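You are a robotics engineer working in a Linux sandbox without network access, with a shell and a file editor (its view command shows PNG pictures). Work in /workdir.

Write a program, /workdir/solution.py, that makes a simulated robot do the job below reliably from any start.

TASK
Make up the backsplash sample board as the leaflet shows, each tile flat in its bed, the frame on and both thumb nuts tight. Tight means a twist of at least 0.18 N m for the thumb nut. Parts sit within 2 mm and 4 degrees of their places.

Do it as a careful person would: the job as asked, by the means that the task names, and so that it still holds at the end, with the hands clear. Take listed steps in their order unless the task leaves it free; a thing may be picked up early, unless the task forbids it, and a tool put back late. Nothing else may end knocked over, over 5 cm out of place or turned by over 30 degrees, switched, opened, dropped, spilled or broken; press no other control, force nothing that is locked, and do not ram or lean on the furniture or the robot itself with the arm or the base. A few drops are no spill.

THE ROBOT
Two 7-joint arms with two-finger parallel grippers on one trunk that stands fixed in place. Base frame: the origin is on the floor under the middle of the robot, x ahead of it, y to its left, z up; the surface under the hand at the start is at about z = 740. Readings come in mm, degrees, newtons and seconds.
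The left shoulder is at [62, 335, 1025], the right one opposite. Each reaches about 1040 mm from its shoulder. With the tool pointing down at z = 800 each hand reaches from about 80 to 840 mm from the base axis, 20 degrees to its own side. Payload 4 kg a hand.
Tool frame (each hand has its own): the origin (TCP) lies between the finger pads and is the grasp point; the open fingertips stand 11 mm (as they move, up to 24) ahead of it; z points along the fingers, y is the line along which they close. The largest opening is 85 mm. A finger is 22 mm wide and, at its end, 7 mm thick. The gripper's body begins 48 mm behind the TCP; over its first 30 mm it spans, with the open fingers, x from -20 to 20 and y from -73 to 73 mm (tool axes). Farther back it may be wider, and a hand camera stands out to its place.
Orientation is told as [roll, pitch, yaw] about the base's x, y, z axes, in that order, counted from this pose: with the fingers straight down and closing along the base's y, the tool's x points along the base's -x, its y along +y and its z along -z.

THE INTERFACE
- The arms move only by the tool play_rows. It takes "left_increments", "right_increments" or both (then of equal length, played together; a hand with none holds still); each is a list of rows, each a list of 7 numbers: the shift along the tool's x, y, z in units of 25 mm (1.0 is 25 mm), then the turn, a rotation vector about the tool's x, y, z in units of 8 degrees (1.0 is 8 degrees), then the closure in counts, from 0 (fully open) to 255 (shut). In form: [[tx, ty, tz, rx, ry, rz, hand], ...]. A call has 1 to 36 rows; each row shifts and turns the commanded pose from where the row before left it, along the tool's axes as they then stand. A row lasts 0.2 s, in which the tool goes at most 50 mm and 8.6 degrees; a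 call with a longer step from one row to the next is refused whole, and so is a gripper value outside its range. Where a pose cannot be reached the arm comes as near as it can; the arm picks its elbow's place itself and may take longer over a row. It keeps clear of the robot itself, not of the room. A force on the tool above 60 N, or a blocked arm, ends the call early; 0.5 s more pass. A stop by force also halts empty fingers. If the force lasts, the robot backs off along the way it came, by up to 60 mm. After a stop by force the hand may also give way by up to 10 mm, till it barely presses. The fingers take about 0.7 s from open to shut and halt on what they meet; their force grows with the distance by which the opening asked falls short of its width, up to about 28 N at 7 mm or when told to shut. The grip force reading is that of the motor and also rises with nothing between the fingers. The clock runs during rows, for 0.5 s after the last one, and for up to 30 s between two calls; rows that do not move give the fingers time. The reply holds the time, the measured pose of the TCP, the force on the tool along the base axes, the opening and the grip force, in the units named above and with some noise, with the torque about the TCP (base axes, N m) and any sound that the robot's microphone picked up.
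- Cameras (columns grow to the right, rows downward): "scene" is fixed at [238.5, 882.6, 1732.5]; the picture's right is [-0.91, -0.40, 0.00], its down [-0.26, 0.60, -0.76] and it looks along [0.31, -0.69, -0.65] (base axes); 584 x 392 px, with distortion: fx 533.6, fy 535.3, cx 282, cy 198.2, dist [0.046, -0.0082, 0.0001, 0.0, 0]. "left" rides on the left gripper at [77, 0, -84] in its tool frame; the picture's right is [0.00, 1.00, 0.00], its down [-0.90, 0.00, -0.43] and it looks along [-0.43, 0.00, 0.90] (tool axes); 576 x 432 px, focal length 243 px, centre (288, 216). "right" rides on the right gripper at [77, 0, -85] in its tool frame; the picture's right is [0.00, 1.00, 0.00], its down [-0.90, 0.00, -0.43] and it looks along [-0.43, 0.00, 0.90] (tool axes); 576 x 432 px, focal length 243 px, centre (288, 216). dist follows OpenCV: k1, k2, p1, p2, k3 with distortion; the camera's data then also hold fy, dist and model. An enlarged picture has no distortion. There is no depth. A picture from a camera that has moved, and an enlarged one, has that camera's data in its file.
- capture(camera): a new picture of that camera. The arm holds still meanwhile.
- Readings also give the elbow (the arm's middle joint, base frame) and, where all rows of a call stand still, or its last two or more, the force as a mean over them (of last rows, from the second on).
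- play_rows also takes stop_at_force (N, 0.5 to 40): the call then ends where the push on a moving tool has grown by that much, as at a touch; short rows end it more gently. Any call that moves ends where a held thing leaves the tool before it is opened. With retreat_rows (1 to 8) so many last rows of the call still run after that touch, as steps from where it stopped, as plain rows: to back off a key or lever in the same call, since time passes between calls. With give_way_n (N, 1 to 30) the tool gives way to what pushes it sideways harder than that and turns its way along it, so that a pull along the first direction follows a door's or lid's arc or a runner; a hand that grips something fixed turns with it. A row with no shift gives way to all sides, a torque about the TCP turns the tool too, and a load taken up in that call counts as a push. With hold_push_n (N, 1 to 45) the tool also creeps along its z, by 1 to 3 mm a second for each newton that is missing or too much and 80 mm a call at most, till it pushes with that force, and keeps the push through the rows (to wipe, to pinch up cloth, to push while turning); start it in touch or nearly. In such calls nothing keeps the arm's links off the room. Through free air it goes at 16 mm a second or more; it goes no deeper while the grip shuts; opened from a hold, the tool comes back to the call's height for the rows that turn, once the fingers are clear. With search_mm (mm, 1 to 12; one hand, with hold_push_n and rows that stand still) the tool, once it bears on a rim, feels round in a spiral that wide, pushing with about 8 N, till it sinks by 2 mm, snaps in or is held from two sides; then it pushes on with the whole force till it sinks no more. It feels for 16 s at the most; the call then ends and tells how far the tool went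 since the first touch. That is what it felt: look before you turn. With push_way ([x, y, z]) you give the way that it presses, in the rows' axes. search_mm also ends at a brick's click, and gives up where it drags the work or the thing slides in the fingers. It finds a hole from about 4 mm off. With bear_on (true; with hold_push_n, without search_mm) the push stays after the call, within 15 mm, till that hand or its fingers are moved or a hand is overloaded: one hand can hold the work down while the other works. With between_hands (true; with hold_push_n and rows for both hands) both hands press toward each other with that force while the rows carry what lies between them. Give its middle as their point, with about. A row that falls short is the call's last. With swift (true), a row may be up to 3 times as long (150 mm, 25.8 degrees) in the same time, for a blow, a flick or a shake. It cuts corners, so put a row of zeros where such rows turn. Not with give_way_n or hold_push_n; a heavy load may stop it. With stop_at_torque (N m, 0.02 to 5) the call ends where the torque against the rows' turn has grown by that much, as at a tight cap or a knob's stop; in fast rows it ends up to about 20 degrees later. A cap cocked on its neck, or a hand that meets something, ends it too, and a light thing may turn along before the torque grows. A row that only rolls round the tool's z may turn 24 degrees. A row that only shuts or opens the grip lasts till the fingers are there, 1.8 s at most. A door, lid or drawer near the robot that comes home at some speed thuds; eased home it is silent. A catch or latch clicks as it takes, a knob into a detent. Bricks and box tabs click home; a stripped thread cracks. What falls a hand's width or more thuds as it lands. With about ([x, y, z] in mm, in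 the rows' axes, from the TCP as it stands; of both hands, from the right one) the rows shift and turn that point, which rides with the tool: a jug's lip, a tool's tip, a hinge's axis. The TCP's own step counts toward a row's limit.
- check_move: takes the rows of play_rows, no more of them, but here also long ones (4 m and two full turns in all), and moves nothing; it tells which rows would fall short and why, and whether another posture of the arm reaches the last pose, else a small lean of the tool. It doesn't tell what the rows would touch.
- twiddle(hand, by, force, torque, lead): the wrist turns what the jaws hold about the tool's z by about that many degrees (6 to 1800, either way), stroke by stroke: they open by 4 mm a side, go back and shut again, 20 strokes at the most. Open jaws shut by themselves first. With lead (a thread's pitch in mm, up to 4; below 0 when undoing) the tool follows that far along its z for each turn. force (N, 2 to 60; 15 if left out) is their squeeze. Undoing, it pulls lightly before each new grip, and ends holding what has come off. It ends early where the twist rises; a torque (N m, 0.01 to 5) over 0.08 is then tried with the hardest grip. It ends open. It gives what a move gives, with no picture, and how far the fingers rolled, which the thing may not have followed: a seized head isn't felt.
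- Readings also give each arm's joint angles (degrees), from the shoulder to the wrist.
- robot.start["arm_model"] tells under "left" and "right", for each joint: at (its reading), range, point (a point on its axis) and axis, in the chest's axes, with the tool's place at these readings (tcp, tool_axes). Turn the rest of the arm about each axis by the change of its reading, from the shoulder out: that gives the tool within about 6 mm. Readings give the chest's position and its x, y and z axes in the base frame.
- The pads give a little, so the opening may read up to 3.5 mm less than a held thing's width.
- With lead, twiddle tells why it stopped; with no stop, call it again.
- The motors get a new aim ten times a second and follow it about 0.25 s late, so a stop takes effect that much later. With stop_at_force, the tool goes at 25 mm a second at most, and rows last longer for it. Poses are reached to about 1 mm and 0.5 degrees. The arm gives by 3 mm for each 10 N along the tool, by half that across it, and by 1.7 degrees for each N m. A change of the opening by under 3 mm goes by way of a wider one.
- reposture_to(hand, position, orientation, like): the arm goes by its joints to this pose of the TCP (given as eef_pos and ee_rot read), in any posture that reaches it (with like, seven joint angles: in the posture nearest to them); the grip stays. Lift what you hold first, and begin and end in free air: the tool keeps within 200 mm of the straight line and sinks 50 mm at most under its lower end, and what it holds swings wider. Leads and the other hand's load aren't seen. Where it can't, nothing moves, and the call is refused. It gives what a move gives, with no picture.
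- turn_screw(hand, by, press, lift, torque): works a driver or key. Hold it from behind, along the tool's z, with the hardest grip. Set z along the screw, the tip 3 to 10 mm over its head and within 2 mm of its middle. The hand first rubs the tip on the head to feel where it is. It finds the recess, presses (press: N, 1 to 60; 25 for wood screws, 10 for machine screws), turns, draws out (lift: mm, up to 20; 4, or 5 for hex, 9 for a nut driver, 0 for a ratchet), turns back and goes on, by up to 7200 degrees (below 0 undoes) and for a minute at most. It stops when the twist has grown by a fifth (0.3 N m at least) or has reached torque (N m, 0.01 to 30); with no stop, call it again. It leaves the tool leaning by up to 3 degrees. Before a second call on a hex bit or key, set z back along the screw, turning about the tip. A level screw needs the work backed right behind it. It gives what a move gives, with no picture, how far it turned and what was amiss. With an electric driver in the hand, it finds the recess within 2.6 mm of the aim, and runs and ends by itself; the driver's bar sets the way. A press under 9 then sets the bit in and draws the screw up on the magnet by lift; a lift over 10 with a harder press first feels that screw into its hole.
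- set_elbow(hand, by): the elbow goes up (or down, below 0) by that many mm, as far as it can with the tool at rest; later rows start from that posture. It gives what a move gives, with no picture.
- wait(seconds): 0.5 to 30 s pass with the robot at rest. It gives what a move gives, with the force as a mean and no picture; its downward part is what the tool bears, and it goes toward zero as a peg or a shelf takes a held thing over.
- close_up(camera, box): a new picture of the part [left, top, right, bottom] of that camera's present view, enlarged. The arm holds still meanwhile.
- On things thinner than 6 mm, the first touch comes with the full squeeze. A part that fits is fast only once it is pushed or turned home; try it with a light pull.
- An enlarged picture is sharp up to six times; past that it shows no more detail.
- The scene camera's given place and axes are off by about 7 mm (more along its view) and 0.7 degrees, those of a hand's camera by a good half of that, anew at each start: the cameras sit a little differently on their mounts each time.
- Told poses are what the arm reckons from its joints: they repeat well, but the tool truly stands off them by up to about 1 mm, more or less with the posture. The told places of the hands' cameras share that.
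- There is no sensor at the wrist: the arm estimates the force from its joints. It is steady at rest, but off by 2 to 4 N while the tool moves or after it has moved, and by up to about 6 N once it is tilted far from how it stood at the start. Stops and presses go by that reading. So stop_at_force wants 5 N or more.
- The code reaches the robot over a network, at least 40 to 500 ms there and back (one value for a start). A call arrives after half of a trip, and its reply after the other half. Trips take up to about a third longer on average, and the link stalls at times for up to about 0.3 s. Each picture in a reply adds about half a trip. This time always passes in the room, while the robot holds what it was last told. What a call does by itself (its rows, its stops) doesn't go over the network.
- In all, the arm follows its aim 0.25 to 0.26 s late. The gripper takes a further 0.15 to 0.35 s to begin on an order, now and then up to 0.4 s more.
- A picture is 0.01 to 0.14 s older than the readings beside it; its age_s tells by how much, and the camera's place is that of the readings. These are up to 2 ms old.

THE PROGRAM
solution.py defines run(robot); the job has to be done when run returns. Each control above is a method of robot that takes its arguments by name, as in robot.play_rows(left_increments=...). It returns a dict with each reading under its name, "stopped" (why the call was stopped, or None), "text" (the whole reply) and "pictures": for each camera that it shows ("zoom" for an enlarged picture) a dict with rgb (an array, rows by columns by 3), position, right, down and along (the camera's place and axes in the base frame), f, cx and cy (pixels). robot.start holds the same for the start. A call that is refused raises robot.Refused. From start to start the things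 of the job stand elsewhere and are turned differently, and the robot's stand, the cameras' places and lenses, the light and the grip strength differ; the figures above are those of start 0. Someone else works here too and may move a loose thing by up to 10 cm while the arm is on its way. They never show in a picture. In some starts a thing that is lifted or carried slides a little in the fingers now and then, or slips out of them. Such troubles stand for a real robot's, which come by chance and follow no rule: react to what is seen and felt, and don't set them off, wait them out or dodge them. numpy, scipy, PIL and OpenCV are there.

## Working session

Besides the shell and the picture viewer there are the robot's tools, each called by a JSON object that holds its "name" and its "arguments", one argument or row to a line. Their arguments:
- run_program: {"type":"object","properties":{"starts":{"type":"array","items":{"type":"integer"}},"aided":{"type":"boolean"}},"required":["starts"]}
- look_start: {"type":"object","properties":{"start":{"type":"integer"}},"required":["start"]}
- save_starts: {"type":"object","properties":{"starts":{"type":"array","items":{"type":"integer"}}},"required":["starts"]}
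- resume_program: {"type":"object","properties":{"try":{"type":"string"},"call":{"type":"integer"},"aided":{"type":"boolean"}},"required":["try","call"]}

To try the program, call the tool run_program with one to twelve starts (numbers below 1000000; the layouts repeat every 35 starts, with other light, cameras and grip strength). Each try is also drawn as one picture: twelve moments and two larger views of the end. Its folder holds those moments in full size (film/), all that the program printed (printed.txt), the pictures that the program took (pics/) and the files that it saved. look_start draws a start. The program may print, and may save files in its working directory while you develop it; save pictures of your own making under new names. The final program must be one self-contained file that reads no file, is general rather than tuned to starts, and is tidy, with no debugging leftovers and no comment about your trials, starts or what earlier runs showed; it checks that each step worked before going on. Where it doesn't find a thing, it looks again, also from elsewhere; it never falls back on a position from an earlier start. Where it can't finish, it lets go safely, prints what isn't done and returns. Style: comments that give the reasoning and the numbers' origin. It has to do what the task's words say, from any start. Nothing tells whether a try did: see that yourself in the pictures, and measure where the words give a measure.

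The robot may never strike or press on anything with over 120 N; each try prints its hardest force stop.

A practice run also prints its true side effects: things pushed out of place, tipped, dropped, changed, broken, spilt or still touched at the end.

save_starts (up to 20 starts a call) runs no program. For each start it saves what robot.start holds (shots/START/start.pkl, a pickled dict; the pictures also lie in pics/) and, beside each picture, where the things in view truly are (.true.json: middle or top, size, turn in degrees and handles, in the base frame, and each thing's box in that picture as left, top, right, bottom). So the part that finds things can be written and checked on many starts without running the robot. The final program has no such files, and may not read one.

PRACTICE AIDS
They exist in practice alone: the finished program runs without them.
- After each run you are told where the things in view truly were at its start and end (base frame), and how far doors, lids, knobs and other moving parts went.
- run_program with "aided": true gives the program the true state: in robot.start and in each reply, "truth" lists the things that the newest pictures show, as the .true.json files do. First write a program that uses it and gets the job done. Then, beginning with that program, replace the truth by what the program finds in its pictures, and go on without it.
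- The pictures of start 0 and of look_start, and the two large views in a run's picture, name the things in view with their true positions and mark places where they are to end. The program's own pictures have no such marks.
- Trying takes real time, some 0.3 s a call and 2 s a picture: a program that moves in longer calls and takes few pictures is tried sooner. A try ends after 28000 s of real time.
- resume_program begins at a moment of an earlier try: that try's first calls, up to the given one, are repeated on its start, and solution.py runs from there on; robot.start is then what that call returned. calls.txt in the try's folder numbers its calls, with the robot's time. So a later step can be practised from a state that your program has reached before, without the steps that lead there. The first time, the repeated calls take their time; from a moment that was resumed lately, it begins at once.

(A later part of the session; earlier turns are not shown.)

```bash
cd /workdir; cat src/a_core.py src/b_model.py
```

```text
"""Makes up the backsplash sample board: ten tiles in the leaflet's order, the frame, two thumb nuts.

Everything is measured with the hand cameras, by fitting the parts' known edges to the pictures. The job runs as a
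loop of single actions, each planned afresh from what lies where. When a check fails, the hands let go, the table is
surveyed again and the loop goes on from what is then seen. Lengths are in mm, angles in degrees.
"""

from contextlib import suppress
from copy import copy

import cv2
import numpy as np
from scipy.optimize import least_squares
from scipy.spatial.transform import Rotation


class Trouble(Exception):
    """A step did not work out; the caller may look again and retry."""


# ---------------------------------------------------------------- geometry

UP = np.array([0.0, 0.0, 1.0])
TOOL_DOWN = np.diag([-1.0, 1.0, -1.0])  # the tool's axes at roll, pitch and yaw 0


def unit(v):
    v = np.asarray(v, float)
    return v / max(np.linalg.norm(v), 1e-9)


def spin(vector):
    """Rotation matrix of a rotation vector."""
    return Rotation.from_rotvec(np.radians(np.asarray(vector, float))).as_matrix()


def rot_z(degrees):
    return spin([0, 0, degrees])


def heading(degrees):
    return np.array([np.cos(np.radians(degrees)), np.sin(np.radians(degrees)), 0.0])


def azimuth(v):
    return float(np.degrees(np.arctan2(v[1], v[0])))


def wrap(degrees, period=360.0):
    return (degrees + period / 2) % period - period / 2


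def at_height(p, z):
    return np.array([p[0], p[1], z], float)


def gap_xy(a, b):
    return np.linalg.norm((np.asarray(a) - b)[..., :2], axis=-1)


class Pose:
    """A rigid placement: origin p and axes R (columns)."""

    def __init__(self, p, R=None):
        self.p = np.array(p, float)
        self.R = np.eye(3) if R is None else np.array(R, float)

    def __matmul__(self, other):
        return Pose(self.p + self.R @ other.p, self.R @ other.R)

    def __call__(self, points):
        return np.asarray(points, float) @ self.R.T + self.p

    def inverse(self):
        return Pose(-self.R.T @ self.p, self.R.T)

    def turned(self, degrees):
        """Turned about its own z."""
        return Pose(self.p, self.R @ rot_z(degrees))

    def shifted(self, by):
        return Pose(self.p + by, self.R)

    def raised(self, by):
        return self.shifted(UP * by)

    def at(self, z):
        return Pose(at_height(self.p, z), self.R)

    def nudged(self, q):
        """Shifted by q[:3] and turned by q[3:] in its own axes."""
        return self @ Pose(q[:3], spin(q[3:6]))

    def offset_to(self, other):
        """The inverse of nudged."""
        d = self.inverse() @ other
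        return np.r_[d.p, np.degrees(Rotation.from_matrix(d.R).as_rotvec())]

    @property
    def yaw(self):
        return azimuth(self.R[:, 0])

    @property
    def tilt(self):
        return float(np.degrees(np.arccos(min(1.0, abs(self.R[2, 2])))))


ORIGIN = Pose([0, 0, 0])


def flat(p, yaw):
    return Pose(p, rot_z(yaw))


def tool_axes(yaw, lean=(0, 0, 0)):
    """Fingers down, turned by yaw, then leant by a level rotation vector."""
    return spin(lean) @ rot_z(yaw) @ TOOL_DOWN


def yaw_and_lean(R):
    """The inverse of tool_axes. The yaw runs from 0 to 360, because the wrists' ranges are centred on 180."""
    axis = np.cross(UP, -R[:, 2])
    lean = unit(axis) * np.degrees(np.arctan2(np.linalg.norm(axis), -R[2, 2]))
    return azimuth((spin(-lean) @ R @ TOOL_DOWN)[:, 0]) % 360, lean


# ---------------------------------------------------------------- the hands and their cameras

# The hand camera as the robot's data give it: its place on the tool, looking 25.5 degrees towards the fingers.
CAMERA_PITCH = np.radians(25.5)
MOUNT = Pose([77, 0, -85], np.array([[0, 1, 0],
                                     [-np.cos(CAMERA_PITCH), 0, -np.sin(CAMERA_PITCH)],
                                     [-np.sin(CAMERA_PITCH), 0, np.cos(CAMERA_PITCH)]]).T)
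PICTURE = np.array([576.0, 432.0])


def camera_pose(picture):
    u, _, vt = np.linalg.svd(np.array([picture[k] for k in ("right", "down", "along")], float).T)
    return Pose(picture["position"], u @ vt)


class View:
    """One picture with the pose of the camera and of the tool that carries it."""

    def __init__(self, picture, tool, mount, opening):
        self.rgb = np.asarray(picture["rgb"])
        # The darks are lifted, so that an edge counts alike in sun and shade.
        self.tones = cv2.GaussianBlur(128 * np.log1p(self.rgb.astype(np.float32) / 40), (0, 0), 0.7)
        self.f = float(picture["f"])
        self.centre = np.array([picture["cx"], picture["cy"]], float) - 0.5
        self.tool = tool
        self.camera = tool @ mount
        self.opening = opening

    def project(self, points, camera=None):
        q = (camera or self.camera).inverse()(points)
        return self.centre + self.f * q[..., :2] / np.maximum(q[..., 2:], 1.0)

    def inside(self, uv, margin):
        return ((uv > margin) & (uv < np.array(self.rgb.shape[1::-1]) - 1 - margin)).all(-1)

    def middle_at(self, z):
        """Where the middle of the picture meets the level z."""
        ray = self.camera.R @ np.r_[(np.array(self.rgb.shape[1::-1]) / 2 - self.centre) / self.f, 1]
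        return self.camera.p + ray * (z - self.camera.p[2]) / ray[2]


class Hand:
    """One arm, moved by absolute poses. aim mirrors the robot's commanded pose, from which the rows count."""

    def __init__(self, robot, name):
        self.robot, self.name = robot, name
        self.side = 1 if name == "left" else -1
        self.reading = robot.start
        chest = Pose(robot.start["chest position"], np.array(robot.start["chest axes"], float).T)
        self.shoulder = chest(robot.start["arm_model"][name]["point"][1])
        self.aim = self.pose
        self.closure = 0
        self.mount = MOUNT
        picture = robot.start["pictures"][name]
        self.f = float(picture["f"])
        # A picture's camera pose tells the tool's pose more finely than the readings, but with a steady offset.
        self.bias = self.pose.p - (camera_pose(picture) @ MOUNT.inverse()).p
        self.load = None  # the part in the fingers; its pose stays that from which it was picked
        self.gripped = self.held = None  # its pose in the tool's axes: as it was gripped, and as it was last seen

    @property
    def pose(self):
        turn = Rotation.from_euler("xyz", self.reading[self.name + "_ee_rot"], degrees=True)
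        return Pose(self.reading[self.name + "_eef_pos"], turn.as_matrix() @ TOOL_DOWN)

    @property
    def opening(self):
        return float(self.reading[self.name + "_opening"])

    @property
    def tips(self):
        """The height of the fingertips."""
        return self.pose([0, 0, tip_reach(self.opening)])[2]

    @staticmethod
    def waypoints(start, goal, step, turn=8.0, ease=True):
        """Poses along a straight way, at most step and turn apart; the yaw never passes the wrist's stop."""
        (yaw0, lean0), (yaw1, lean1) = yaw_and_lean(start.R), yaw_and_lean(goal.R)
        rows = max(np.linalg.norm(goal.p - start.p) / step, (abs(yaw1 - yaw0) + np.linalg.norm(lean1 - lean0)) / turn)
        pace = np.ones(max(1, int(np.ceil(rows))))
        if ease and rows > 1:
            pace = np.r_[0.35, 0.7, pace[1:], 0.7, 0.35]
        return [Pose(start.p + s * (goal.p - start.p), tool_axes(yaw0 + s * (yaw1 - yaw0), lean0 + s * (lean1 - lean0)))
                for s in np.cumsum(pace) / pace.sum()]

    def play(self, poses, **options):
        """Run through these poses, a row each. Returns why the robot stopped, if it did."""
        for first in range(0, len(poses), 36):
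            way = [self.aim] + poses[first:first + 36]
            steps = [a.offset_to(b) for a, b in zip(way, way[1:])]
            rows = [np.r_[q[:3] / 25, q[3:] / 8].tolist() + [self.closure] for q in steps]
            self.reading = self.robot.play_rows(**{self.name + "_increments": rows}, **options)
            self.aim = way[-1]
            if self.reading["stopped"]:
                # The robot leaves its commanded pose on the rows' line, as far along as the tool got.
                now = self.pose
                line = [a.nudged(q * s) for a, q in zip(way, steps) for s in np.linspace(0, 1, 11)]
                nearest = min(line, key=lambda pose: np.linalg.norm(pose.offset_to(now)))
                self.aim = nearest if np.linalg.norm(nearest.offset_to(now)) < 2 else now
                return self.reading["stopped"]
        return None

    def follow(self, poses):
        stopped = self.play(poses)
        if stopped:
            raise Trouble(f"the {self.name} arm {stopped}")

    def go(self, *goals, step=45.0, turn=8.0):
        """Move through free air, by straight ways."""
        for _ in range(3):
            self.follow([pose for a, b in zip((self.aim,) + goals, goals) for pose in self.waypoints(a, b, step, turn)])
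            if np.abs(self.aim.offset_to(self.pose)).max() < 1.6:
                return
            # Joint friction accounts for less than that, so the commanded pose was not where it was thought to be.
            self.aim, goals = self.pose, goals[-1:]
        if np.abs(goals[-1].offset_to(self.pose)).max() > 4:
            raise Trouble(f"the {self.name} arm cannot reach its goal")

    def settle(self, goal, within=0.3, tries=4):
        """Joint friction leaves the tool some 0.5 mm short, so the aim is led on by part of what is missing.

        A lean of some tenths of a degree is left alone: a wrist joint that breaks free throws the tool by a millimetre.
        """
        for attempt in range(tries):
            miss = self.pose.offset_to(goal) * [1, 1, 1, 0, 0, 1]
            if np.abs(miss * [1, 1, 0.4, 0, 0, 0.8]).max() <= within * (1 + 0.15 * attempt):
                break
            self.play([self.aim.nudged(0.65 * miss)])

    def feel(self, lowest, expected=-np.inf, step=2.0, along=UP):
        """Go down gently till the tool bears on something, at most to the TCP height lowest. Tells whether it bears.

        The force reading wanders by some newtons, so a stop above the expected height counts only when it repeats.
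        """
        last, end = np.inf, self.aim.shifted(along * (lowest - self.aim.p[2]) / along[2])
        while self.play(self.waypoints(self.aim, end, step, ease=False), stop_at_force=6):
            height = self.pose.p[2]
            if height < expected or height > last - 0.7:
                return True
            last = height
        # An outstretched arm is so soft that the force may stay under the stop, but the tool then hangs back.
        return self.pose.p[2] > lowest + 3

    def grip(self, closure):
        self.closure = closure
        self.play([self.aim])

    def unwind(self, pose):
        """Go by the joints to an elbow-up posture whose last joint is mid-range at yaw 180."""
        bearing = azimuth(pose.p - self.shoulder)
        like = [-self.side * bearing, 30, 0, 75, 0, 75, self.side * (180 + bearing - yaw_and_lean(pose.R)[0])]
        turn = Rotation.from_matrix(pose.R @ TOOL_DOWN).as_euler("xyz", degrees=True)
        self.reading = self.robot.reposture_to(hand=self.name, position=pose.p.tolist(), orientation=turn.tolist(),
                                               like=[float(v) for v in like])
        self.aim = self.pose

    def look(self, points=None):
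        """A picture, enlarged as far as it can be with these points in it; past six times it would gain nothing."""
        box = None
        if points is not None:
            q = (self.pose @ self.mount).inverse()(points)
            uv = np.clip(PICTURE / 2 + self.f * q[:, :2] / np.maximum(q[:, 2:], 1.0), 0, PICTURE)
            share = max(1 / 6, (np.ptp(uv, axis=0) / PICTURE).max())
            if share < 0.9:
                half = share * PICTURE / 2
                middle = np.clip((uv.min(0) + uv.max(0)) / 2, half, PICTURE - half)
                box = [int(round(v)) for v in np.r_[middle - half, middle + half]]
        if box:
            picture = self.robot.close_up(camera=self.name, box=box)["pictures"]["zoom"]
        else:
            picture = self.robot.capture(camera=self.name)["pictures"][self.name]
        return View(picture, (camera_pose(picture) @ MOUNT.inverse()).shifted(self.bias), self.mount, self.opening)


# ---------------------------------------------------------------- the parts and the gripper
# Sizes are those of the kit, in mm. Board axes: x along its length, the red edge at -y, z up from its foot.

TABLE = 740.0
THICK = 10.0                                       # of every tile
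FLOOR, RIB, BEARER, STUD = 14.0, 18.0, 24.3, 44.0  # tops of the beds' floor, the ribs, the frame's bearers, the studs
STUD_X = 122.0
PLAY = 0.5                                         # between a tile and the ribs, on each side
SIZES = {"travertine": (100, 50), "slate": (64, 23), "short black": (40, 23), "long amber": (92, 23),
         "marble": (40, 23), "long black": (92, 23), "medium amber": (64, 23),
         "frame": (276, 190), "nut": (26, 26), "board": (280, 194)}
HEIGHTS = {"frame": 9.0, "nut": 14.0}
BAR_Y, BAR_WIDTH = 85.0, 20.0                      # the frame's long bars
OPENING = (196, 150)                               # the frame's window
# The leaflet's beds in its order, row by row towards the red edge: tile, x, y.
BEDS = [("travertine", -52, 54), ("travertine", 52, 54),
        ("slate", -70, 13.5), ("short black", -14, 13.5), ("long amber", 56, 13.5),
        ("marble", -82, -13.5), ("long black", -12, -13.5), ("medium amber", 70, -13.5),
        ("travertine", -52, -54), ("travertine", 52, -54)]
FRAME_STEP = ("frame", 0, 0)
STEPS = BEDS + [FRAME_STEP, ("nut", -STUD_X, 0), ("nut", STUD_X, 0)]


def home_of(step):
    """Where a step's part belongs, in the board's axes."""
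    kind, x, y = step
    return Pose([x, y, {"frame": BEARER, "nut": BEARER + HEIGHTS["frame"]}.get(kind, FLOOR)])


def tip_reach(opening):
    """How far the fingertips stand ahead of the TCP; they swing on an arc as the gripper shuts."""
    return float(np.interp(opening, [0, 11, 21, 28, 38, 52, 58, 72, 85], [24.3, 24.6, 24.3, 23.9, 22.8, 20.9, 19.6, 16.1, 11.2]))


def counts(opening):
    """The closure that gives this opening."""
    return int(round((85.8 - opening) / 0.339))


class Thing:
    """Something that lies on the table or the board; its pose is that of the middle of its underside."""

    def __init__(self, kind, pose, size=None):
        self.kind, self.pose = kind, pose
        self.size = np.array(SIZES[kind] if size is None else size, float)
        self.height = HEIGHTS.get(kind, THICK)
        self.width = BAR_WIDTH if kind == "frame" else self.size[1]

    @property
    def on_table(self):
        return self.pose.p[2] < TABLE + 3 and self.pose.tilt < 3

    @property
    def top(self):
        return self.outline(0, self.height)[:, 2].max()

    def outline(self, margin=0.0, z=0.0):
        """The corners, then the middles of the sides."""
        signs = np.array([[1, 1], [1, -1], [-1, -1], [-1, 1], [1, 0], [0, -1], [-1, 0], [0, 1]])
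        return self.pose(np.c_[signs * (self.size / 2 + margin), np.full(8, z)])

    def gap(self, other, shifts=(0, 0, 0)):
        """The room between two footprints (separating axes), with this one shifted; below zero they overlap."""
        axes = np.c_[self.pose.R[:2, :2], other.pose.R[:2, :2]]
        halves = np.abs(axes.T @ axes) @ np.r_[self.size, other.size] / 2
        return (np.abs((self.pose.p - other.pose.p + shifts)[..., :2] @ axes) - halves).max(-1)


class Block:
    """A box that may hide edges from a camera, given by its ends along the axes of a pose."""

    def __init__(self, pose, x, y, z):
        ends = np.array([x, y, z], float)
        self.pose, self.half = pose @ Pose(ends.mean(1)), np.abs(ends[:, 1] - ends[:, 0]) / 2

    def hides(self, eye, points):
        """Which points lie behind the box as seen from eye (slab test)."""
        back = self.pose.inverse()
        start = back(eye)
        rays = back(points) - start
        rays = np.where(np.abs(rays) < 1e-9, 1e-9, rays)
        a, b = (-self.half - start) / rays, (self.half - start) / rays
        enter, leave = np.minimum(a, b).max(-1), np.maximum(a, b).min(-1)
        return (enter < leave) & (enter < 0.995) & (leave > 0)


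def gripper_blocks(tool, opening, held=False):
    """Boxes round the palm and the finger links, as the hand cameras see them."""
    half, tip = opening / 2, tip_reach(opening)
    blocks = [Block(tool, (-20, 20), (-42, 42), (-140, -48))]
    for s in (1, -1):
        blocks += [Block(tool, (-12.5, 12.5), (s * (half + (0.6 if held else -1)), s * (half + 9)), (tip - 42, tip + 1)),
                   Block(tool, (-16, 16), (s * (half + 4), s * (half + 22)), (tip - 60, tip - 12)),
                   Block(tool, (-21, 21), (s * 0.85 * half, s * (half + 38)), (-75, tip - 44)),
                   Block(tool, (-21, 21), (s * 0.5 * half, s * 76), (-75, -42))]
        if held:
            # A held thing shows right up to the pads, except where it sinks into them.
            blocks.append(Block(tool, (-11, 11), (s * (half - 2), s * (half + 9)), (tip - 11, tip + 10)))
    return blocks


def part_blocks(kind, pose, margin=0.0):
    """Boxes round a part."""
    x, y = np.array(SIZES[kind]) / 2 + margin
    z = (0, HEIGHTS.get(kind, THICK) + margin)
    if kind == "frame":
        inner_x, inner_y = np.array(OPENING) / 2 - margin
        return [block for s in (1, -1) for block in (Block(pose, (-x, x), (s * inner_y, s * y), z),
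                                                     Block(pose, (s * inner_x, s * x), (-y, y), z))]
    return [Block(pose, (-x, x), (-y, y), z)]


class Shape:
    """Short straight pieces of a thing's edges, in the thing's own axes.

    A rim is given by its section: the corners (outward, height) of the wall from the top face down.
    A white rim is known to be brighter than what lies beside it.
    """

    def __init__(self):
        self.pieces, self.white = [], []
        self.blocks = []  # where the thing hides its own edges

    def piece(self, middle, half, out, section, white=False):
        corners = [middle + out * r + UP * z for r, z in section]
        faces = [UP] + [unit(out * (a[1] - b[1]) + UP * (b[0] - a[0])) for a, b in zip(section, section[1:])] + [-UP]
        for i, corner in enumerate(corners):
            self.pieces.append([corner, half, out, faces[i], faces[i + 1], corners[min(i + 1, len(corners) - 1)]])
            self.white.append(white)

    def frame(self, z):
        self.rectangle((0, 0, z), SIZES["frame"], FRAME_SECTION)
        return self.rectangle((0, 0, z), OPENING, FRAME_SECTION, hole=True)

    def rectangle(self, middle, size, section, hole=False, white=False, piece=10.0, trim=2.0):
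        for out in np.array([[1, 0, 0], [-1, 0, 0], [0, 1, 0], [0, -1, 0]]):
            along = np.abs(np.cross(out, UP))
            run = along[:2] @ size - 2 * trim
            n = max(2, int(round(run / piece)))
            for i in range(n):
                self.piece(middle + out * np.r_[size, 0] / 2 + along * run * ((i + 0.5) / n - 0.5), along * run / n / 2,
                           -out if hole else out, section, white)
        return self

    def circle(self, diameter, section, n, hole=False):
        for angle in np.arange(n) * 360.0 / n:
            out = heading(angle)
            self.piece(out * diameter / 2, heading(angle + 90) * diameter / n, -out if hole else out, section)
        return self

    def done(self):
        self.points, self.halves, self.outs, self.upper, self.lower, self.nexts = np.array(self.pieces, float).transpose(1, 0, 2)
        self.white = np.array(self.white)
        self.on_top = self.upper[:, 2] > 0.999
        return self

    def about(self, point):
        """The same shape with its origin at this point."""
        shape = copy(self)
        shape.points, shape.nexts = self.points - point, self.nexts - point
        return shape


TILE_SECTION = [(-0.92, THICK), (0, THICK - 1.1), (0, 1.2)]  # the edges are bevelled
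RIB_SECTION = [(0, RIB), (-0.35, FLOOR)]
FRAME_SECTION = [(-0.5, 9), (0, 8.4), (-0.3, 0)]


def board_shape(laid=(), ribs_only=False):
    """What shows of the board: the ribs round the empty beds and the tiles in the others, or the frame once it is on."""
    if FRAME_STEP in laid:
        return Shape().frame(BEARER).done()
    shape = Shape().rectangle((0, 0, 0), (213, 167), RIB_SECTION, white=True)
    for s in (1, -1):
        shape.blocks += [Block(ORIGIN, (s * 108, s * 135.5), (-50.5, 50.5), (FLOOR, BEARER)),
                         Block(ORIGIN, (s * (STUD_X - 4), s * (STUD_X + 4)), (-4, 4), (BEARER, STUD))]
    for bed in BEDS:
        kind, x, y = bed
        if bed in laid:
            if not ribs_only:
                shape.rectangle((x, y, FLOOR), SIZES[kind], TILE_SECTION[:2])
            half_x, half_y = np.array(SIZES[kind]) / 2
            shape.blocks.append(Block(home_of(bed), (-half_x, half_x), (-half_y, half_y), (0, TILE_SECTION[1][1])))
        else:
            shape.rectangle((x, y, 0), np.add(SIZES[kind], 2 * PLAY), RIB_SECTION, hole=True, white=True, trim=3)
    return shape.done()


GRID = board_shape()
SHAPES = {kind: Shape().rectangle((0, 0, 0), SIZES[kind], TILE_SECTION, piece=5).done() for kind, _, _ in BEDS}
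SHAPES["frame"] = Shape().frame(0).done()
SHAPES["nut"] = Shape().circle(24, [(0, 14)], 24).circle(6.6, [(0, 14)], 12, hole=True).done()  # inside the knurling
```

```bash
cd /workdir; cat src/c_edges.py src/d_survey.py
```

```text
# ---------------------------------------------------------------- measuring a pose by its edges

def contrast(slope):
    """The size of a change of colour; a change of hue counts more than one of brightness, which shadows cause too."""
    grey = slope.mean(-1)
    return np.sqrt(grey ** 2 + 2 * ((slope - grey[..., None]) ** 2).sum(-1))


class Profiles:
    """How strongly the picture changes across each visible piece of a shape, near where it is expected."""

    def __init__(self, view, pose, shape, reach, blocks=(), held=False):
        points, halves, outs = pose(shape.points), shape.halves @ pose.R.T, shape.outs @ pose.R.T
        eye = view.camera.p
        upper, lower = (((eye - points) * (face @ pose.R.T)).sum(1) > 0 for face in (shape.upper, shape.lower))
        uv = view.project(points)
        along = (view.project(points + halves) - view.project(points - halves)) / 2
        normal = along[:, ::-1] * [1, -1] / np.maximum(np.linalg.norm(along, axis=1, keepdims=True), 1e-6)
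        normal *= np.sign(((view.project(points + outs) - uv) * normal).sum(1))[:, None]
        # A crease that lies within 2.5 pixels of the next edge cannot be told from it.
        crease = upper & lower
        seen = upper & ~(crease & (((view.project(pose(shape.nexts)) - uv) * normal).sum(1) < 2.5))
        seen &= view.inside(uv - along, 4) & view.inside(uv + along, 4)
        for block in list(blocks) + gripper_blocks(view.tool, view.opening, held):
            seen &= ~(block.hides(eye, points - halves) | block.hides(eye, points + halves))
        for block in shape.blocks:
            ends = (shape.points - shape.halves, shape.points + shape.halves)
            seen &= ~np.any([block.hides(pose.inverse()(eye), end) for end in ends], 0)
        self.view, self.index = view, np.flatnonzero(seen)
        if not seen.any():
            return
        self.local, self.uv, self.normal, self.crease = shape.points[seen], uv[seen], normal[seen], crease[seen]
        self.scale = view.f / view.camera.inverse()(points[seen])[:, 2]
        self.step = 0.5 if reach * self.scale.max() < 30 else 1.0
        half = int(np.ceil((reach * self.scale.max() + 3) / self.step))
        self.offsets = np.arange(-half, half + 1) * self.step
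        lines = self.uv[:, None] + along[seen][:, None] * np.linspace(-1, 1, 9)[None, :, None]
        grid = (lines[:, :, None] + self.normal[:, None, None] * self.offsets[None, None, :, None]).astype(np.float32)
        colours = cv2.remap(view.tones, grid.reshape(-1, len(self.offsets), 2), None, cv2.INTER_LINEAR,
                            borderMode=cv2.BORDER_REPLICATE).reshape(len(self.uv), 9, -1, 3).mean(1)
        slope = np.gradient(colours, self.step, axis=1)
        self.change = np.where(shape.white[seen, None], np.maximum(-slope.mean(2), 0), contrast(slope))

    def shift(self, pose, camera=None):
        """How many pixels each piece lies outside where it was expected, for another pose."""
        return ((self.view.project(pose(self.local), camera) - self.uv) * self.normal).sum(1)

    def rates(self, pose):
        return np.array([self.shift(pose.nudged(q * 0.1)) - self.shift(pose) for q in np.eye(6)]).T * 10

    def peaks(self, reach):
        """The strongest edge within reach of each piece: its offset in pixels and its weight."""
        near = np.abs(self.offsets) <= np.maximum(reach * self.scale, 1.3)[:, None]
        k = np.clip(np.where(near, self.change, -1).argmax(1), 1, len(self.offsets) - 2)
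        a, b, c = (self.change[np.arange(len(k)), k + i] for i in (-1, 0, 1))
        found = (b >= a) & (b >= c) & (b > 1.5)
        offset = self.offsets[k] + self.step * np.clip(0.5 * (a - c) / np.minimum(a - 2 * b + c, -1e-6), -1, 1)
        return offset, found * np.minimum(1, b / 8) ** 0.5 * np.where(self.crease, 0.7, 1.0)


def profiles(views, pose, shape, reach, blocks=(), held=False):
    return [p for p in (Profiles(view, pose, shape, reach, blocks, held) for view in views) if len(p.index)]


def search(views, pose, shape, spread, blocks=(), held=False):
    """The pose within +-spread (mm, degrees) at which the edges fit best: a swarm of trials, coarse to fine."""
    spread = np.maximum(np.array(spread, float), 1e-3)
    radius = np.linalg.norm(shape.points[:, :2], axis=1).max()
    reach = np.linalg.norm(spread[:3]) + np.radians(np.linalg.norm(spread[3:] * [0.4, 0.6, 1])) * radius
    seen = profiles(views, pose, shape, reach, blocks, held)
    if not seen:
        return pose
    rates = [p.rates(pose) for p in seen]
    moves = np.concatenate([r / p.scale[:, None] for r, p in zip(rates, seen)])
    random = np.random.default_rng(0)
    trials = random.uniform(-spread, spread, (8000, 6))
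    blur = max(reach / 12, 0.3)
    while True:
        score = np.zeros(len(trials), np.float32)
        for p, rate in zip(seen, rates):
            width = blur * np.median(p.scale) / p.step
            strength = np.sqrt(p.change).astype(np.float32) * np.where(p.crease, 0.55, 1.0).astype(np.float32)[:, None]
            strength = cv2.GaussianBlur(cv2.dilate(strength, np.ones((1, 2 * int(width / 2) + 1))), (0, 1), max(0.5, 0.7 * width))
            columns = np.clip(np.rint(trials @ rate.T / p.step).astype(int) + len(p.offsets) // 2, 0, len(p.offsets) - 1)
            score += strength[np.arange(len(strength)), columns].sum(1)
        score *= 1 - 0.01 * ((trials / spread) ** 2).sum(1)
        best = trials[np.argsort(-score)[:60]]
        if blur < 0.16:
            return pose.nudged(best[0])
        cloud = np.linalg.cholesky(np.linalg.inv(moves.T @ moves / len(moves) / (0.6 * blur) ** 2 + np.diag((spread / 3) ** -2.0)))
        trials = np.clip(np.r_[best, np.repeat(best, 40, 0) + random.normal(size=(2400, 6)) @ cloud.T], -spread, spread)
        blur *= 0.6


class Fit:
    """A measured pose, with the share of the visible outline and the number of pieces that agree with it."""

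    def __init__(self, pose, support=0.0, count=0):
        self.pose, self.support, self.count = pose, support, count

    @property
    def merit(self):
        """For comparing fits of one shape in the same pictures."""
        return self.count * self.support ** 2


def refine(views, pose, shape, freedom, blocks=(), held=False, expected=None):
    """Least-squares pose from the edges; freedom gives the spread allowed about the expected pose."""
    freedom = np.maximum(np.array(freedom, float), 1e-3)
    expected = expected or pose
    for reach in (0.6, 0.45, 0.4):
        seen = profiles(views, pose, shape, reach, blocks, held)
        if not seen:
            return Fit(pose)
        offset, weight = (np.concatenate(column) for column in zip(*[p.peaks(reach) for p in seen]))
        scale = np.concatenate([p.scale for p in seen])
        noise = np.hypot(0.3, 0.05 * scale)
        rates = np.concatenate([p.rates(pose) for p in seen])
        q, pull = np.zeros(6), pose.offset_to(expected)
        for width in (4, 3, 2, 2):
            trust = (weight / noise) ** 2 / (1 + ((offset - rates @ q) / noise / width) ** 2) ** 2
            normal = rates.T @ (rates * trust[:, None]) + np.diag(freedom ** -2.0)
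            q = np.linalg.solve(normal, rates.T @ (trust * offset) + pull / freedom ** 2)
        pose = pose.nudged(q)
    good = (weight > 0.3) & (np.abs(offset - rates @ q) < np.maximum(0.9, 0.25 * scale))
    outline = ~np.concatenate([p.crease for p in seen])
    return Fit(pose, float(good[outline].mean()) if outline.any() else 0.0, int(good.sum()))


def locate(views, pose, shape, spread, blocks=(), held=False):
    spread = np.array(spread, float)
    found = search(views, pose, shape, spread, blocks, held)
    if np.abs(pose.offset_to(found)).max() > 2.5:
        found = search(views, found, shape, np.minimum(spread, 2.0), blocks, held)
    return refine(views, found, shape, spread * 0.7, blocks, held, expected=pose)


def fit_mount(views, board):
    """The camera's true place on the hand, and the board's, from views of the ribs at several turns."""
    mount = MOUNT
    for spread in ((16, 16, 16, 1.2, 1.2, 3), (2.5, 2.5, 3, 0.6, 0.6, 0.8)):
        marks = []
        for view in views:
            view.camera = view.tool @ mount
            fit = locate([view], board, GRID, spread)
            if fit.support > 0.5:
                marks += [(p, *p.peaks(0.6)) for p in profiles([view], fit.pose, GRID, 0.6)]
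        if len(marks) < 2:
            break

        def misses(q):
            pose, fixed = board.nudged(np.r_[q[:2], 0, 0, 0, q[2]]), MOUNT.nudged(q[3:])
            # The last terms hold the mount to the errors that the robot's data allow it.
            return np.concatenate([((p.shift(pose, p.view.tool @ fixed) - offset) * weight / p.scale)[weight > 0]
                                   for p, offset, weight in marks] + [q[3:] / [4, 4, 6, 0.4, 0.4, 0.4] * 2])

        q = least_squares(misses, np.zeros(9), loss="soft_l1", f_scale=0.5).x
        mount, board, miss = MOUNT.nudged(q[3:]), board.nudged(np.r_[q[:2], 0, 0, 0, q[2]]), np.median(np.abs(misses(q)))
    if len(marks) < len(views) or miss > 0.6:
        raise Trouble("the views of the board do not agree")
    return mount, board


# ---------------------------------------------------------------- finding the parts on the table

CELL = 2.0                          # mm; about what the survey pictures resolve
CORNER = np.array([420.0, -880.0])  # the map covers all that the arms can reach in front of the robot
CELLS = (320, 880)
BINS = 16                           # directions in which edges are told apart
# Each material beside the grey table, which cancels the light and the camera's cast:
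# log of the brightness ratio and its tolerance, log of the red/blue ratio and its tolerance.
LOOKS = {"frame": (-0.8, 0.6, 0.45, 0.4), "travertine": (0.25, 0.2, 0.27, 0.15), "amber": (-0.7, 0.35, 1.17, 0.35),
         "black": (-1.35, 0.45, -0.05, 0.25), "marble": (0.35, 0.25, 0.1, 0.15), "nut": (-0.3, 1.0, 1.3, 0.9),
         "slate": (-0.1, 0.2, -0.12, 0.1)}


def material(kind):
    return kind.split()[-1]


def cell_of(points):
    index = np.rint((np.asarray(points)[..., :2] - CORNER) / CELL).astype(int)
    return np.clip(index[..., 0], 0, CELLS[0] - 1), np.clip(index[..., 1], 0, CELLS[1] - 1)


def convex_cover(rows, columns):
    hull = cv2.convexHull(np.c_[columns, rows].astype(np.int32))
    return cv2.fillConvexPoly(np.zeros(CELLS, np.uint8), hull, 1) > 0


def footprint(thing, margin=0.0):
    return convex_cover(*cell_of(thing.outline(margin)))


class Plan:
    """The survey pictures joined into one view from above, true to scale at the height z."""

    def __init__(self, views, z):
        self.z = z
        places = np.dstack([CORNER + CELL * np.stack(np.indices(CELLS), -1), np.full(CELLS, z)])
        self.rgb = np.zeros(CELLS + (3,), np.float32)
        self.source = np.full(CELLS, -1)
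        slopes = np.zeros((2,) + self.rgb.shape, np.float32)
        nearest = np.full(CELLS, np.inf)
        for number, view in enumerate(views):
            uv = view.project(places).astype(np.float32)
            off = np.where(view.inside(uv, 4), gap_xy(places, view.middle_at(z)), np.inf)
            taken = off < nearest
            for block in gripper_blocks(view.tool, view.opening):
                taken[taken] = ~block.hides(view.camera.p, places[taken])
            nearest[taken], self.source[taken] = off[taken], number
            self.rgb[taken] = cv2.remap(view.rgb, uv, None, cv2.INTER_LINEAR)[taken]
            # Slopes are taken picture by picture, so that the seams make no edges.
            slopes[:, taken] = np.array(np.gradient(cv2.remap(view.tones, uv, None, cv2.INTER_LINEAR), axis=(0, 1)))[:, taken]
        change = np.array([contrast(slopes[0] * np.float32(np.cos(a)) + slopes[1] * np.float32(np.sin(a)))
                           for a in np.arange(BINS) * np.pi / BINS])
        strongest = change.max(0)
        # An edge counts up to 1, mostly in its own direction, and may lie a cell or two off.
        self.edges = [cv2.blur(cv2.dilate(c / (c + 5) * (c / (strongest + 1e-3)) ** 4, np.ones((3, 3))), (3, 3)) for c in change]
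        # Plain ground: stretches without edges that are larger than the largest tile (1250 cells).
        smooth = ((cv2.blur(strongest, (3, 3)) < 3) & (self.source >= 0)).astype(np.uint8)
        _, self.patches, stats, _ = cv2.connectedComponentsWithStats(cv2.morphologyEx(smooth, cv2.MORPH_OPEN, np.ones((3, 3))),
                                                                     connectivity=4)
        self.plain = (stats[:, cv2.CC_STAT_AREA] > 1500)[self.patches] & (self.patches > 0)
        self.plain_cells = np.argwhere(self.plain[::3, ::3]) * 3

    def match(self, shape, yaws, spared):
        """For each cell, how well the shape's top outline fits there, and at which yaw.

        The worst side weighs most, except that so many sides are spared.
        """
        pad = 100
        edges = [np.pad(edge, pad) for edge in self.edges]
        points, outs = shape.points[shape.on_top], shape.outs[shape.on_top]
        facing = np.arctan2(outs[:, 1], outs[:, 0])
        side_of = np.rint(facing / (np.pi / 2)).astype(int) % 4
        best, turn = np.zeros(CELLS, np.float32), np.zeros(CELLS, np.float32)
        for yaw in yaws:
            sides = np.zeros((4,) + CELLS, np.float32)
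            steps = np.rint(points @ rot_z(yaw).T / CELL).astype(int) + pad
            bins = np.rint((facing + np.radians(yaw)) / np.pi * BINS).astype(int) % BINS
            for (i, j, _), k, side in zip(steps, bins, side_of):
                sides[side] += edges[k][i:i + CELLS[0], j:j + CELLS[1]]
            sides /= np.bincount(side_of).astype(np.float32)[:, None, None]
            score = np.sqrt(np.maximum(sides.mean(0) * (np.sort(sides, 0)[spared] if spared else sides.min(0)), 0))
            turn[score > best] = yaw
            best = np.maximum(best, score)
        return cv2.blur(best, (3, 3)), turn

    def candidates(self, shape, yaws, most, within=True, spared=0):
        """The best separate matches, as (score, pose of the shape)."""
        score, turn = self.match(shape, yaws, spared)
        score *= within
        found = []
        for _ in range(most):
            i, j = np.unravel_index(score.argmax(), CELLS)
            place = np.r_[CORNER + CELL * np.array([i, j]), self.z - shape.points[:, 2].max()]
            found.append((float(score[i, j]), flat(place, turn[i, j])))
            cv2.circle(score, (int(j), int(i)), 8, 0, -1)
        return found

    def unlikeness(self, thing):
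        """How far the face of a supposed part is from its material's colour, and from being even."""
        face = footprint(thing, -4) & (self.source >= 0)
        if thing.kind == "frame":
            face &= ~footprint(Thing("opening", thing.pose, (204, 158)))
        if face.sum() < 10 or not len(self.plain_cells):
            return 1.0
        source = np.bincount(self.source[face]).argmax()
        colours = np.log(self.rgb[face & (self.source == source)] + 4)
        away = np.linalg.norm(self.plain_cells - cell_of(thing.pose.p), axis=1) + 200 * (self.source[tuple(self.plain_cells.T)] != source)
        ground = np.log(np.median(self.rgb[tuple(self.plain_cells[np.argsort(away)[:200]].T)], 0) + 4)
        colour = np.median(colours, 0)
        uneven = np.percentile(np.abs(colours - colour).max(1), 70)
        light, light_range, warmth, warmth_range = LOOKS[material(thing.kind)]
        colour -= ground
        return (0.05 * ((colour.mean() - light) / light_range) ** 2 + 0.05 * ((colour[0] - colour[2] - warmth) / warmth_range) ** 2
                + 0.3 * max(0.0, uneven - (0.5 if thing.kind == "nut" else 0.2)))

    def rated(self, kind, within, spared=0):
        """Supposed parts of a kind with their ratings."""
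        yaws = [0] if kind == "nut" else range(0, 180, 2 if kind == "frame" else 4)
        things = [(score, Thing(kind, pose)) for score, pose in self.candidates(SHAPES[kind], yaws, 50, within, spared)]
        return [(score - self.unlikeness(thing), thing) for score, thing in things if score > 0.4]

    def table_top(self, things):
        """The bare table and what lies under the things: the plain ground that reaches in between them."""
        between = convex_cover(*cell_of(np.concatenate([thing.outline(-12) for thing in things])))
        top = np.isin(self.patches, np.unique(self.patches[between & self.plain]))
        # In deep shade the table's end may not show, so nothing beyond the outermost things counts.
        hull = convex_cover(*np.nonzero((top | between) & between.any(0)))
        for thing in things:
            top |= footprint(thing, 20)  # with its shadow
        return (cv2.morphologyEx(top.astype(np.uint8), cv2.MORPH_CLOSE, np.ones((9, 9))) > 0) & hull


def find_parts(views, board, kinds, known, within, doubts):
    """Parts of these kinds that lie on the table beside the known ones, and the table top.

    doubts are supposed parts that a close look did not bear out.
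    """
    found = []
    plan = Plan(views, TABLE + THICK)
    # Parts lie on plain ground, which rules out the leaflet's pictures and the clutter beyond.
    within = within & (cv2.blur(plan.plain.astype(np.float32), (71, 71)) > 0.1) & ~footprint(board)
    for kind in sorted(set(kinds), key=lambda kind: (list(LOOKS).index(material(kind)), -SIZES[kind][0])):
        apart = [board] + [other for other in known if other.on_table or material(other.kind) == material(kind)]
        # The leaflet stands at the back and pictures the parts, so what lies far back counts for less.
        rated = [(rating - doubt_of(thing, doubts) - 0.002 * max(0.0, thing.pose.p[0] - 900), thing)
                 for rating, thing in plan.rated(kind, within)]
        for rating, thing in sorted(rated, key=lambda pair: -pair[0]):
            # True parts rate 0.55 to 0.85, chance likenesses in the room mostly under 0.4.
            if (rating > 0.45 and kinds.count(kind) > sum(other.kind == kind for other in found)
                    and all(thing.gap(other) > -5 for other in found + apart if other.kind != "frame")):
                found.append(thing)
    return known + found, Plan(views, TABLE).table_top(known + found + [board])


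def doubt_of(thing, doubts):
    return 0.1 * sum(doubt.kind == thing.kind and gap_xy(doubt.pose.p, thing.pose.p) < 6 for doubt in doubts)


def locate_leaning(views, thing, reach):
    """Fit a part that may lean on others. The search holds for small turns only, so it sets out from several leans."""
    most = 5 if thing.kind == "frame" else 12
    leans = [(0, 0), (1.5, 0), (-1.5, 0), (0, 1), (0, -1)]
    spread = (reach, reach, 8, most, 0.7 * most, 0 if thing.kind == "nut" else 0.6 * most)
    lift = Pose(UP * thing.height)
    starts = [(thing.pose @ lift).nudged([0, 0, 0, most * x, most * y, 0]) @ lift.inverse() for x, y in leans]
    best = max((locate(views, start, SHAPES[thing.kind], spread) for start in starts), key=lambda fit: fit.merit)
    return max(best, locate(views, best.pose, SHAPES[thing.kind], np.multiply(spread, 0.4)), key=lambda fit: fit.merit)


def find_dropped(views, lost, others, doubts):
    """A part that fell near its last known pose, on whatever lay there; None if it does not show."""
    near = footprint(Thing("near", lost.pose.at(TABLE), (220, 220)))
    alike = [other for other in others if material(other.kind) == material(lost.kind)]
    guesses = []
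    for height in (2, 12, 22, 32):
        plan = Plan(views[:1], TABLE + height + lost.height)
        # It may touch a part of its own colour, so one side need not show.
        rated = [(rating - doubt_of(thing, doubts), thing) for rating, thing in plan.rated(lost.kind, near, spared=1)
                 if not any(covers(other, thing) for other in alike)]
        guesses += [(plan.unlikeness(thing), thing) for _, thing in sorted(rated, key=lambda pair: -pair[0])[:2]]
    found = []
    for unlikeness, guess in guesses:
        fit = locate_leaning(views, guess, 12 if lost.kind == "frame" else 6)
        thing = Thing(lost.kind, fit.pose)
        if thing.outline()[:, 2].min() > TABLE - 4 and not any(covers(other, thing) for other in alike):
            found.append((fit.support - unlikeness - doubt_of(thing, doubts), thing))
    rating, thing = max(found, key=lambda pair: pair[0], default=(0, None))
    return thing if rating > 0.4 else None


def covers(other, thing):
    """Whether a supposed part is no more than a piece of another one's face."""
    corners = np.abs(other.pose.inverse()(thing.outline()[:4]))
    return (corners < np.r_[other.size / 2 + 5, 9]).all()
```

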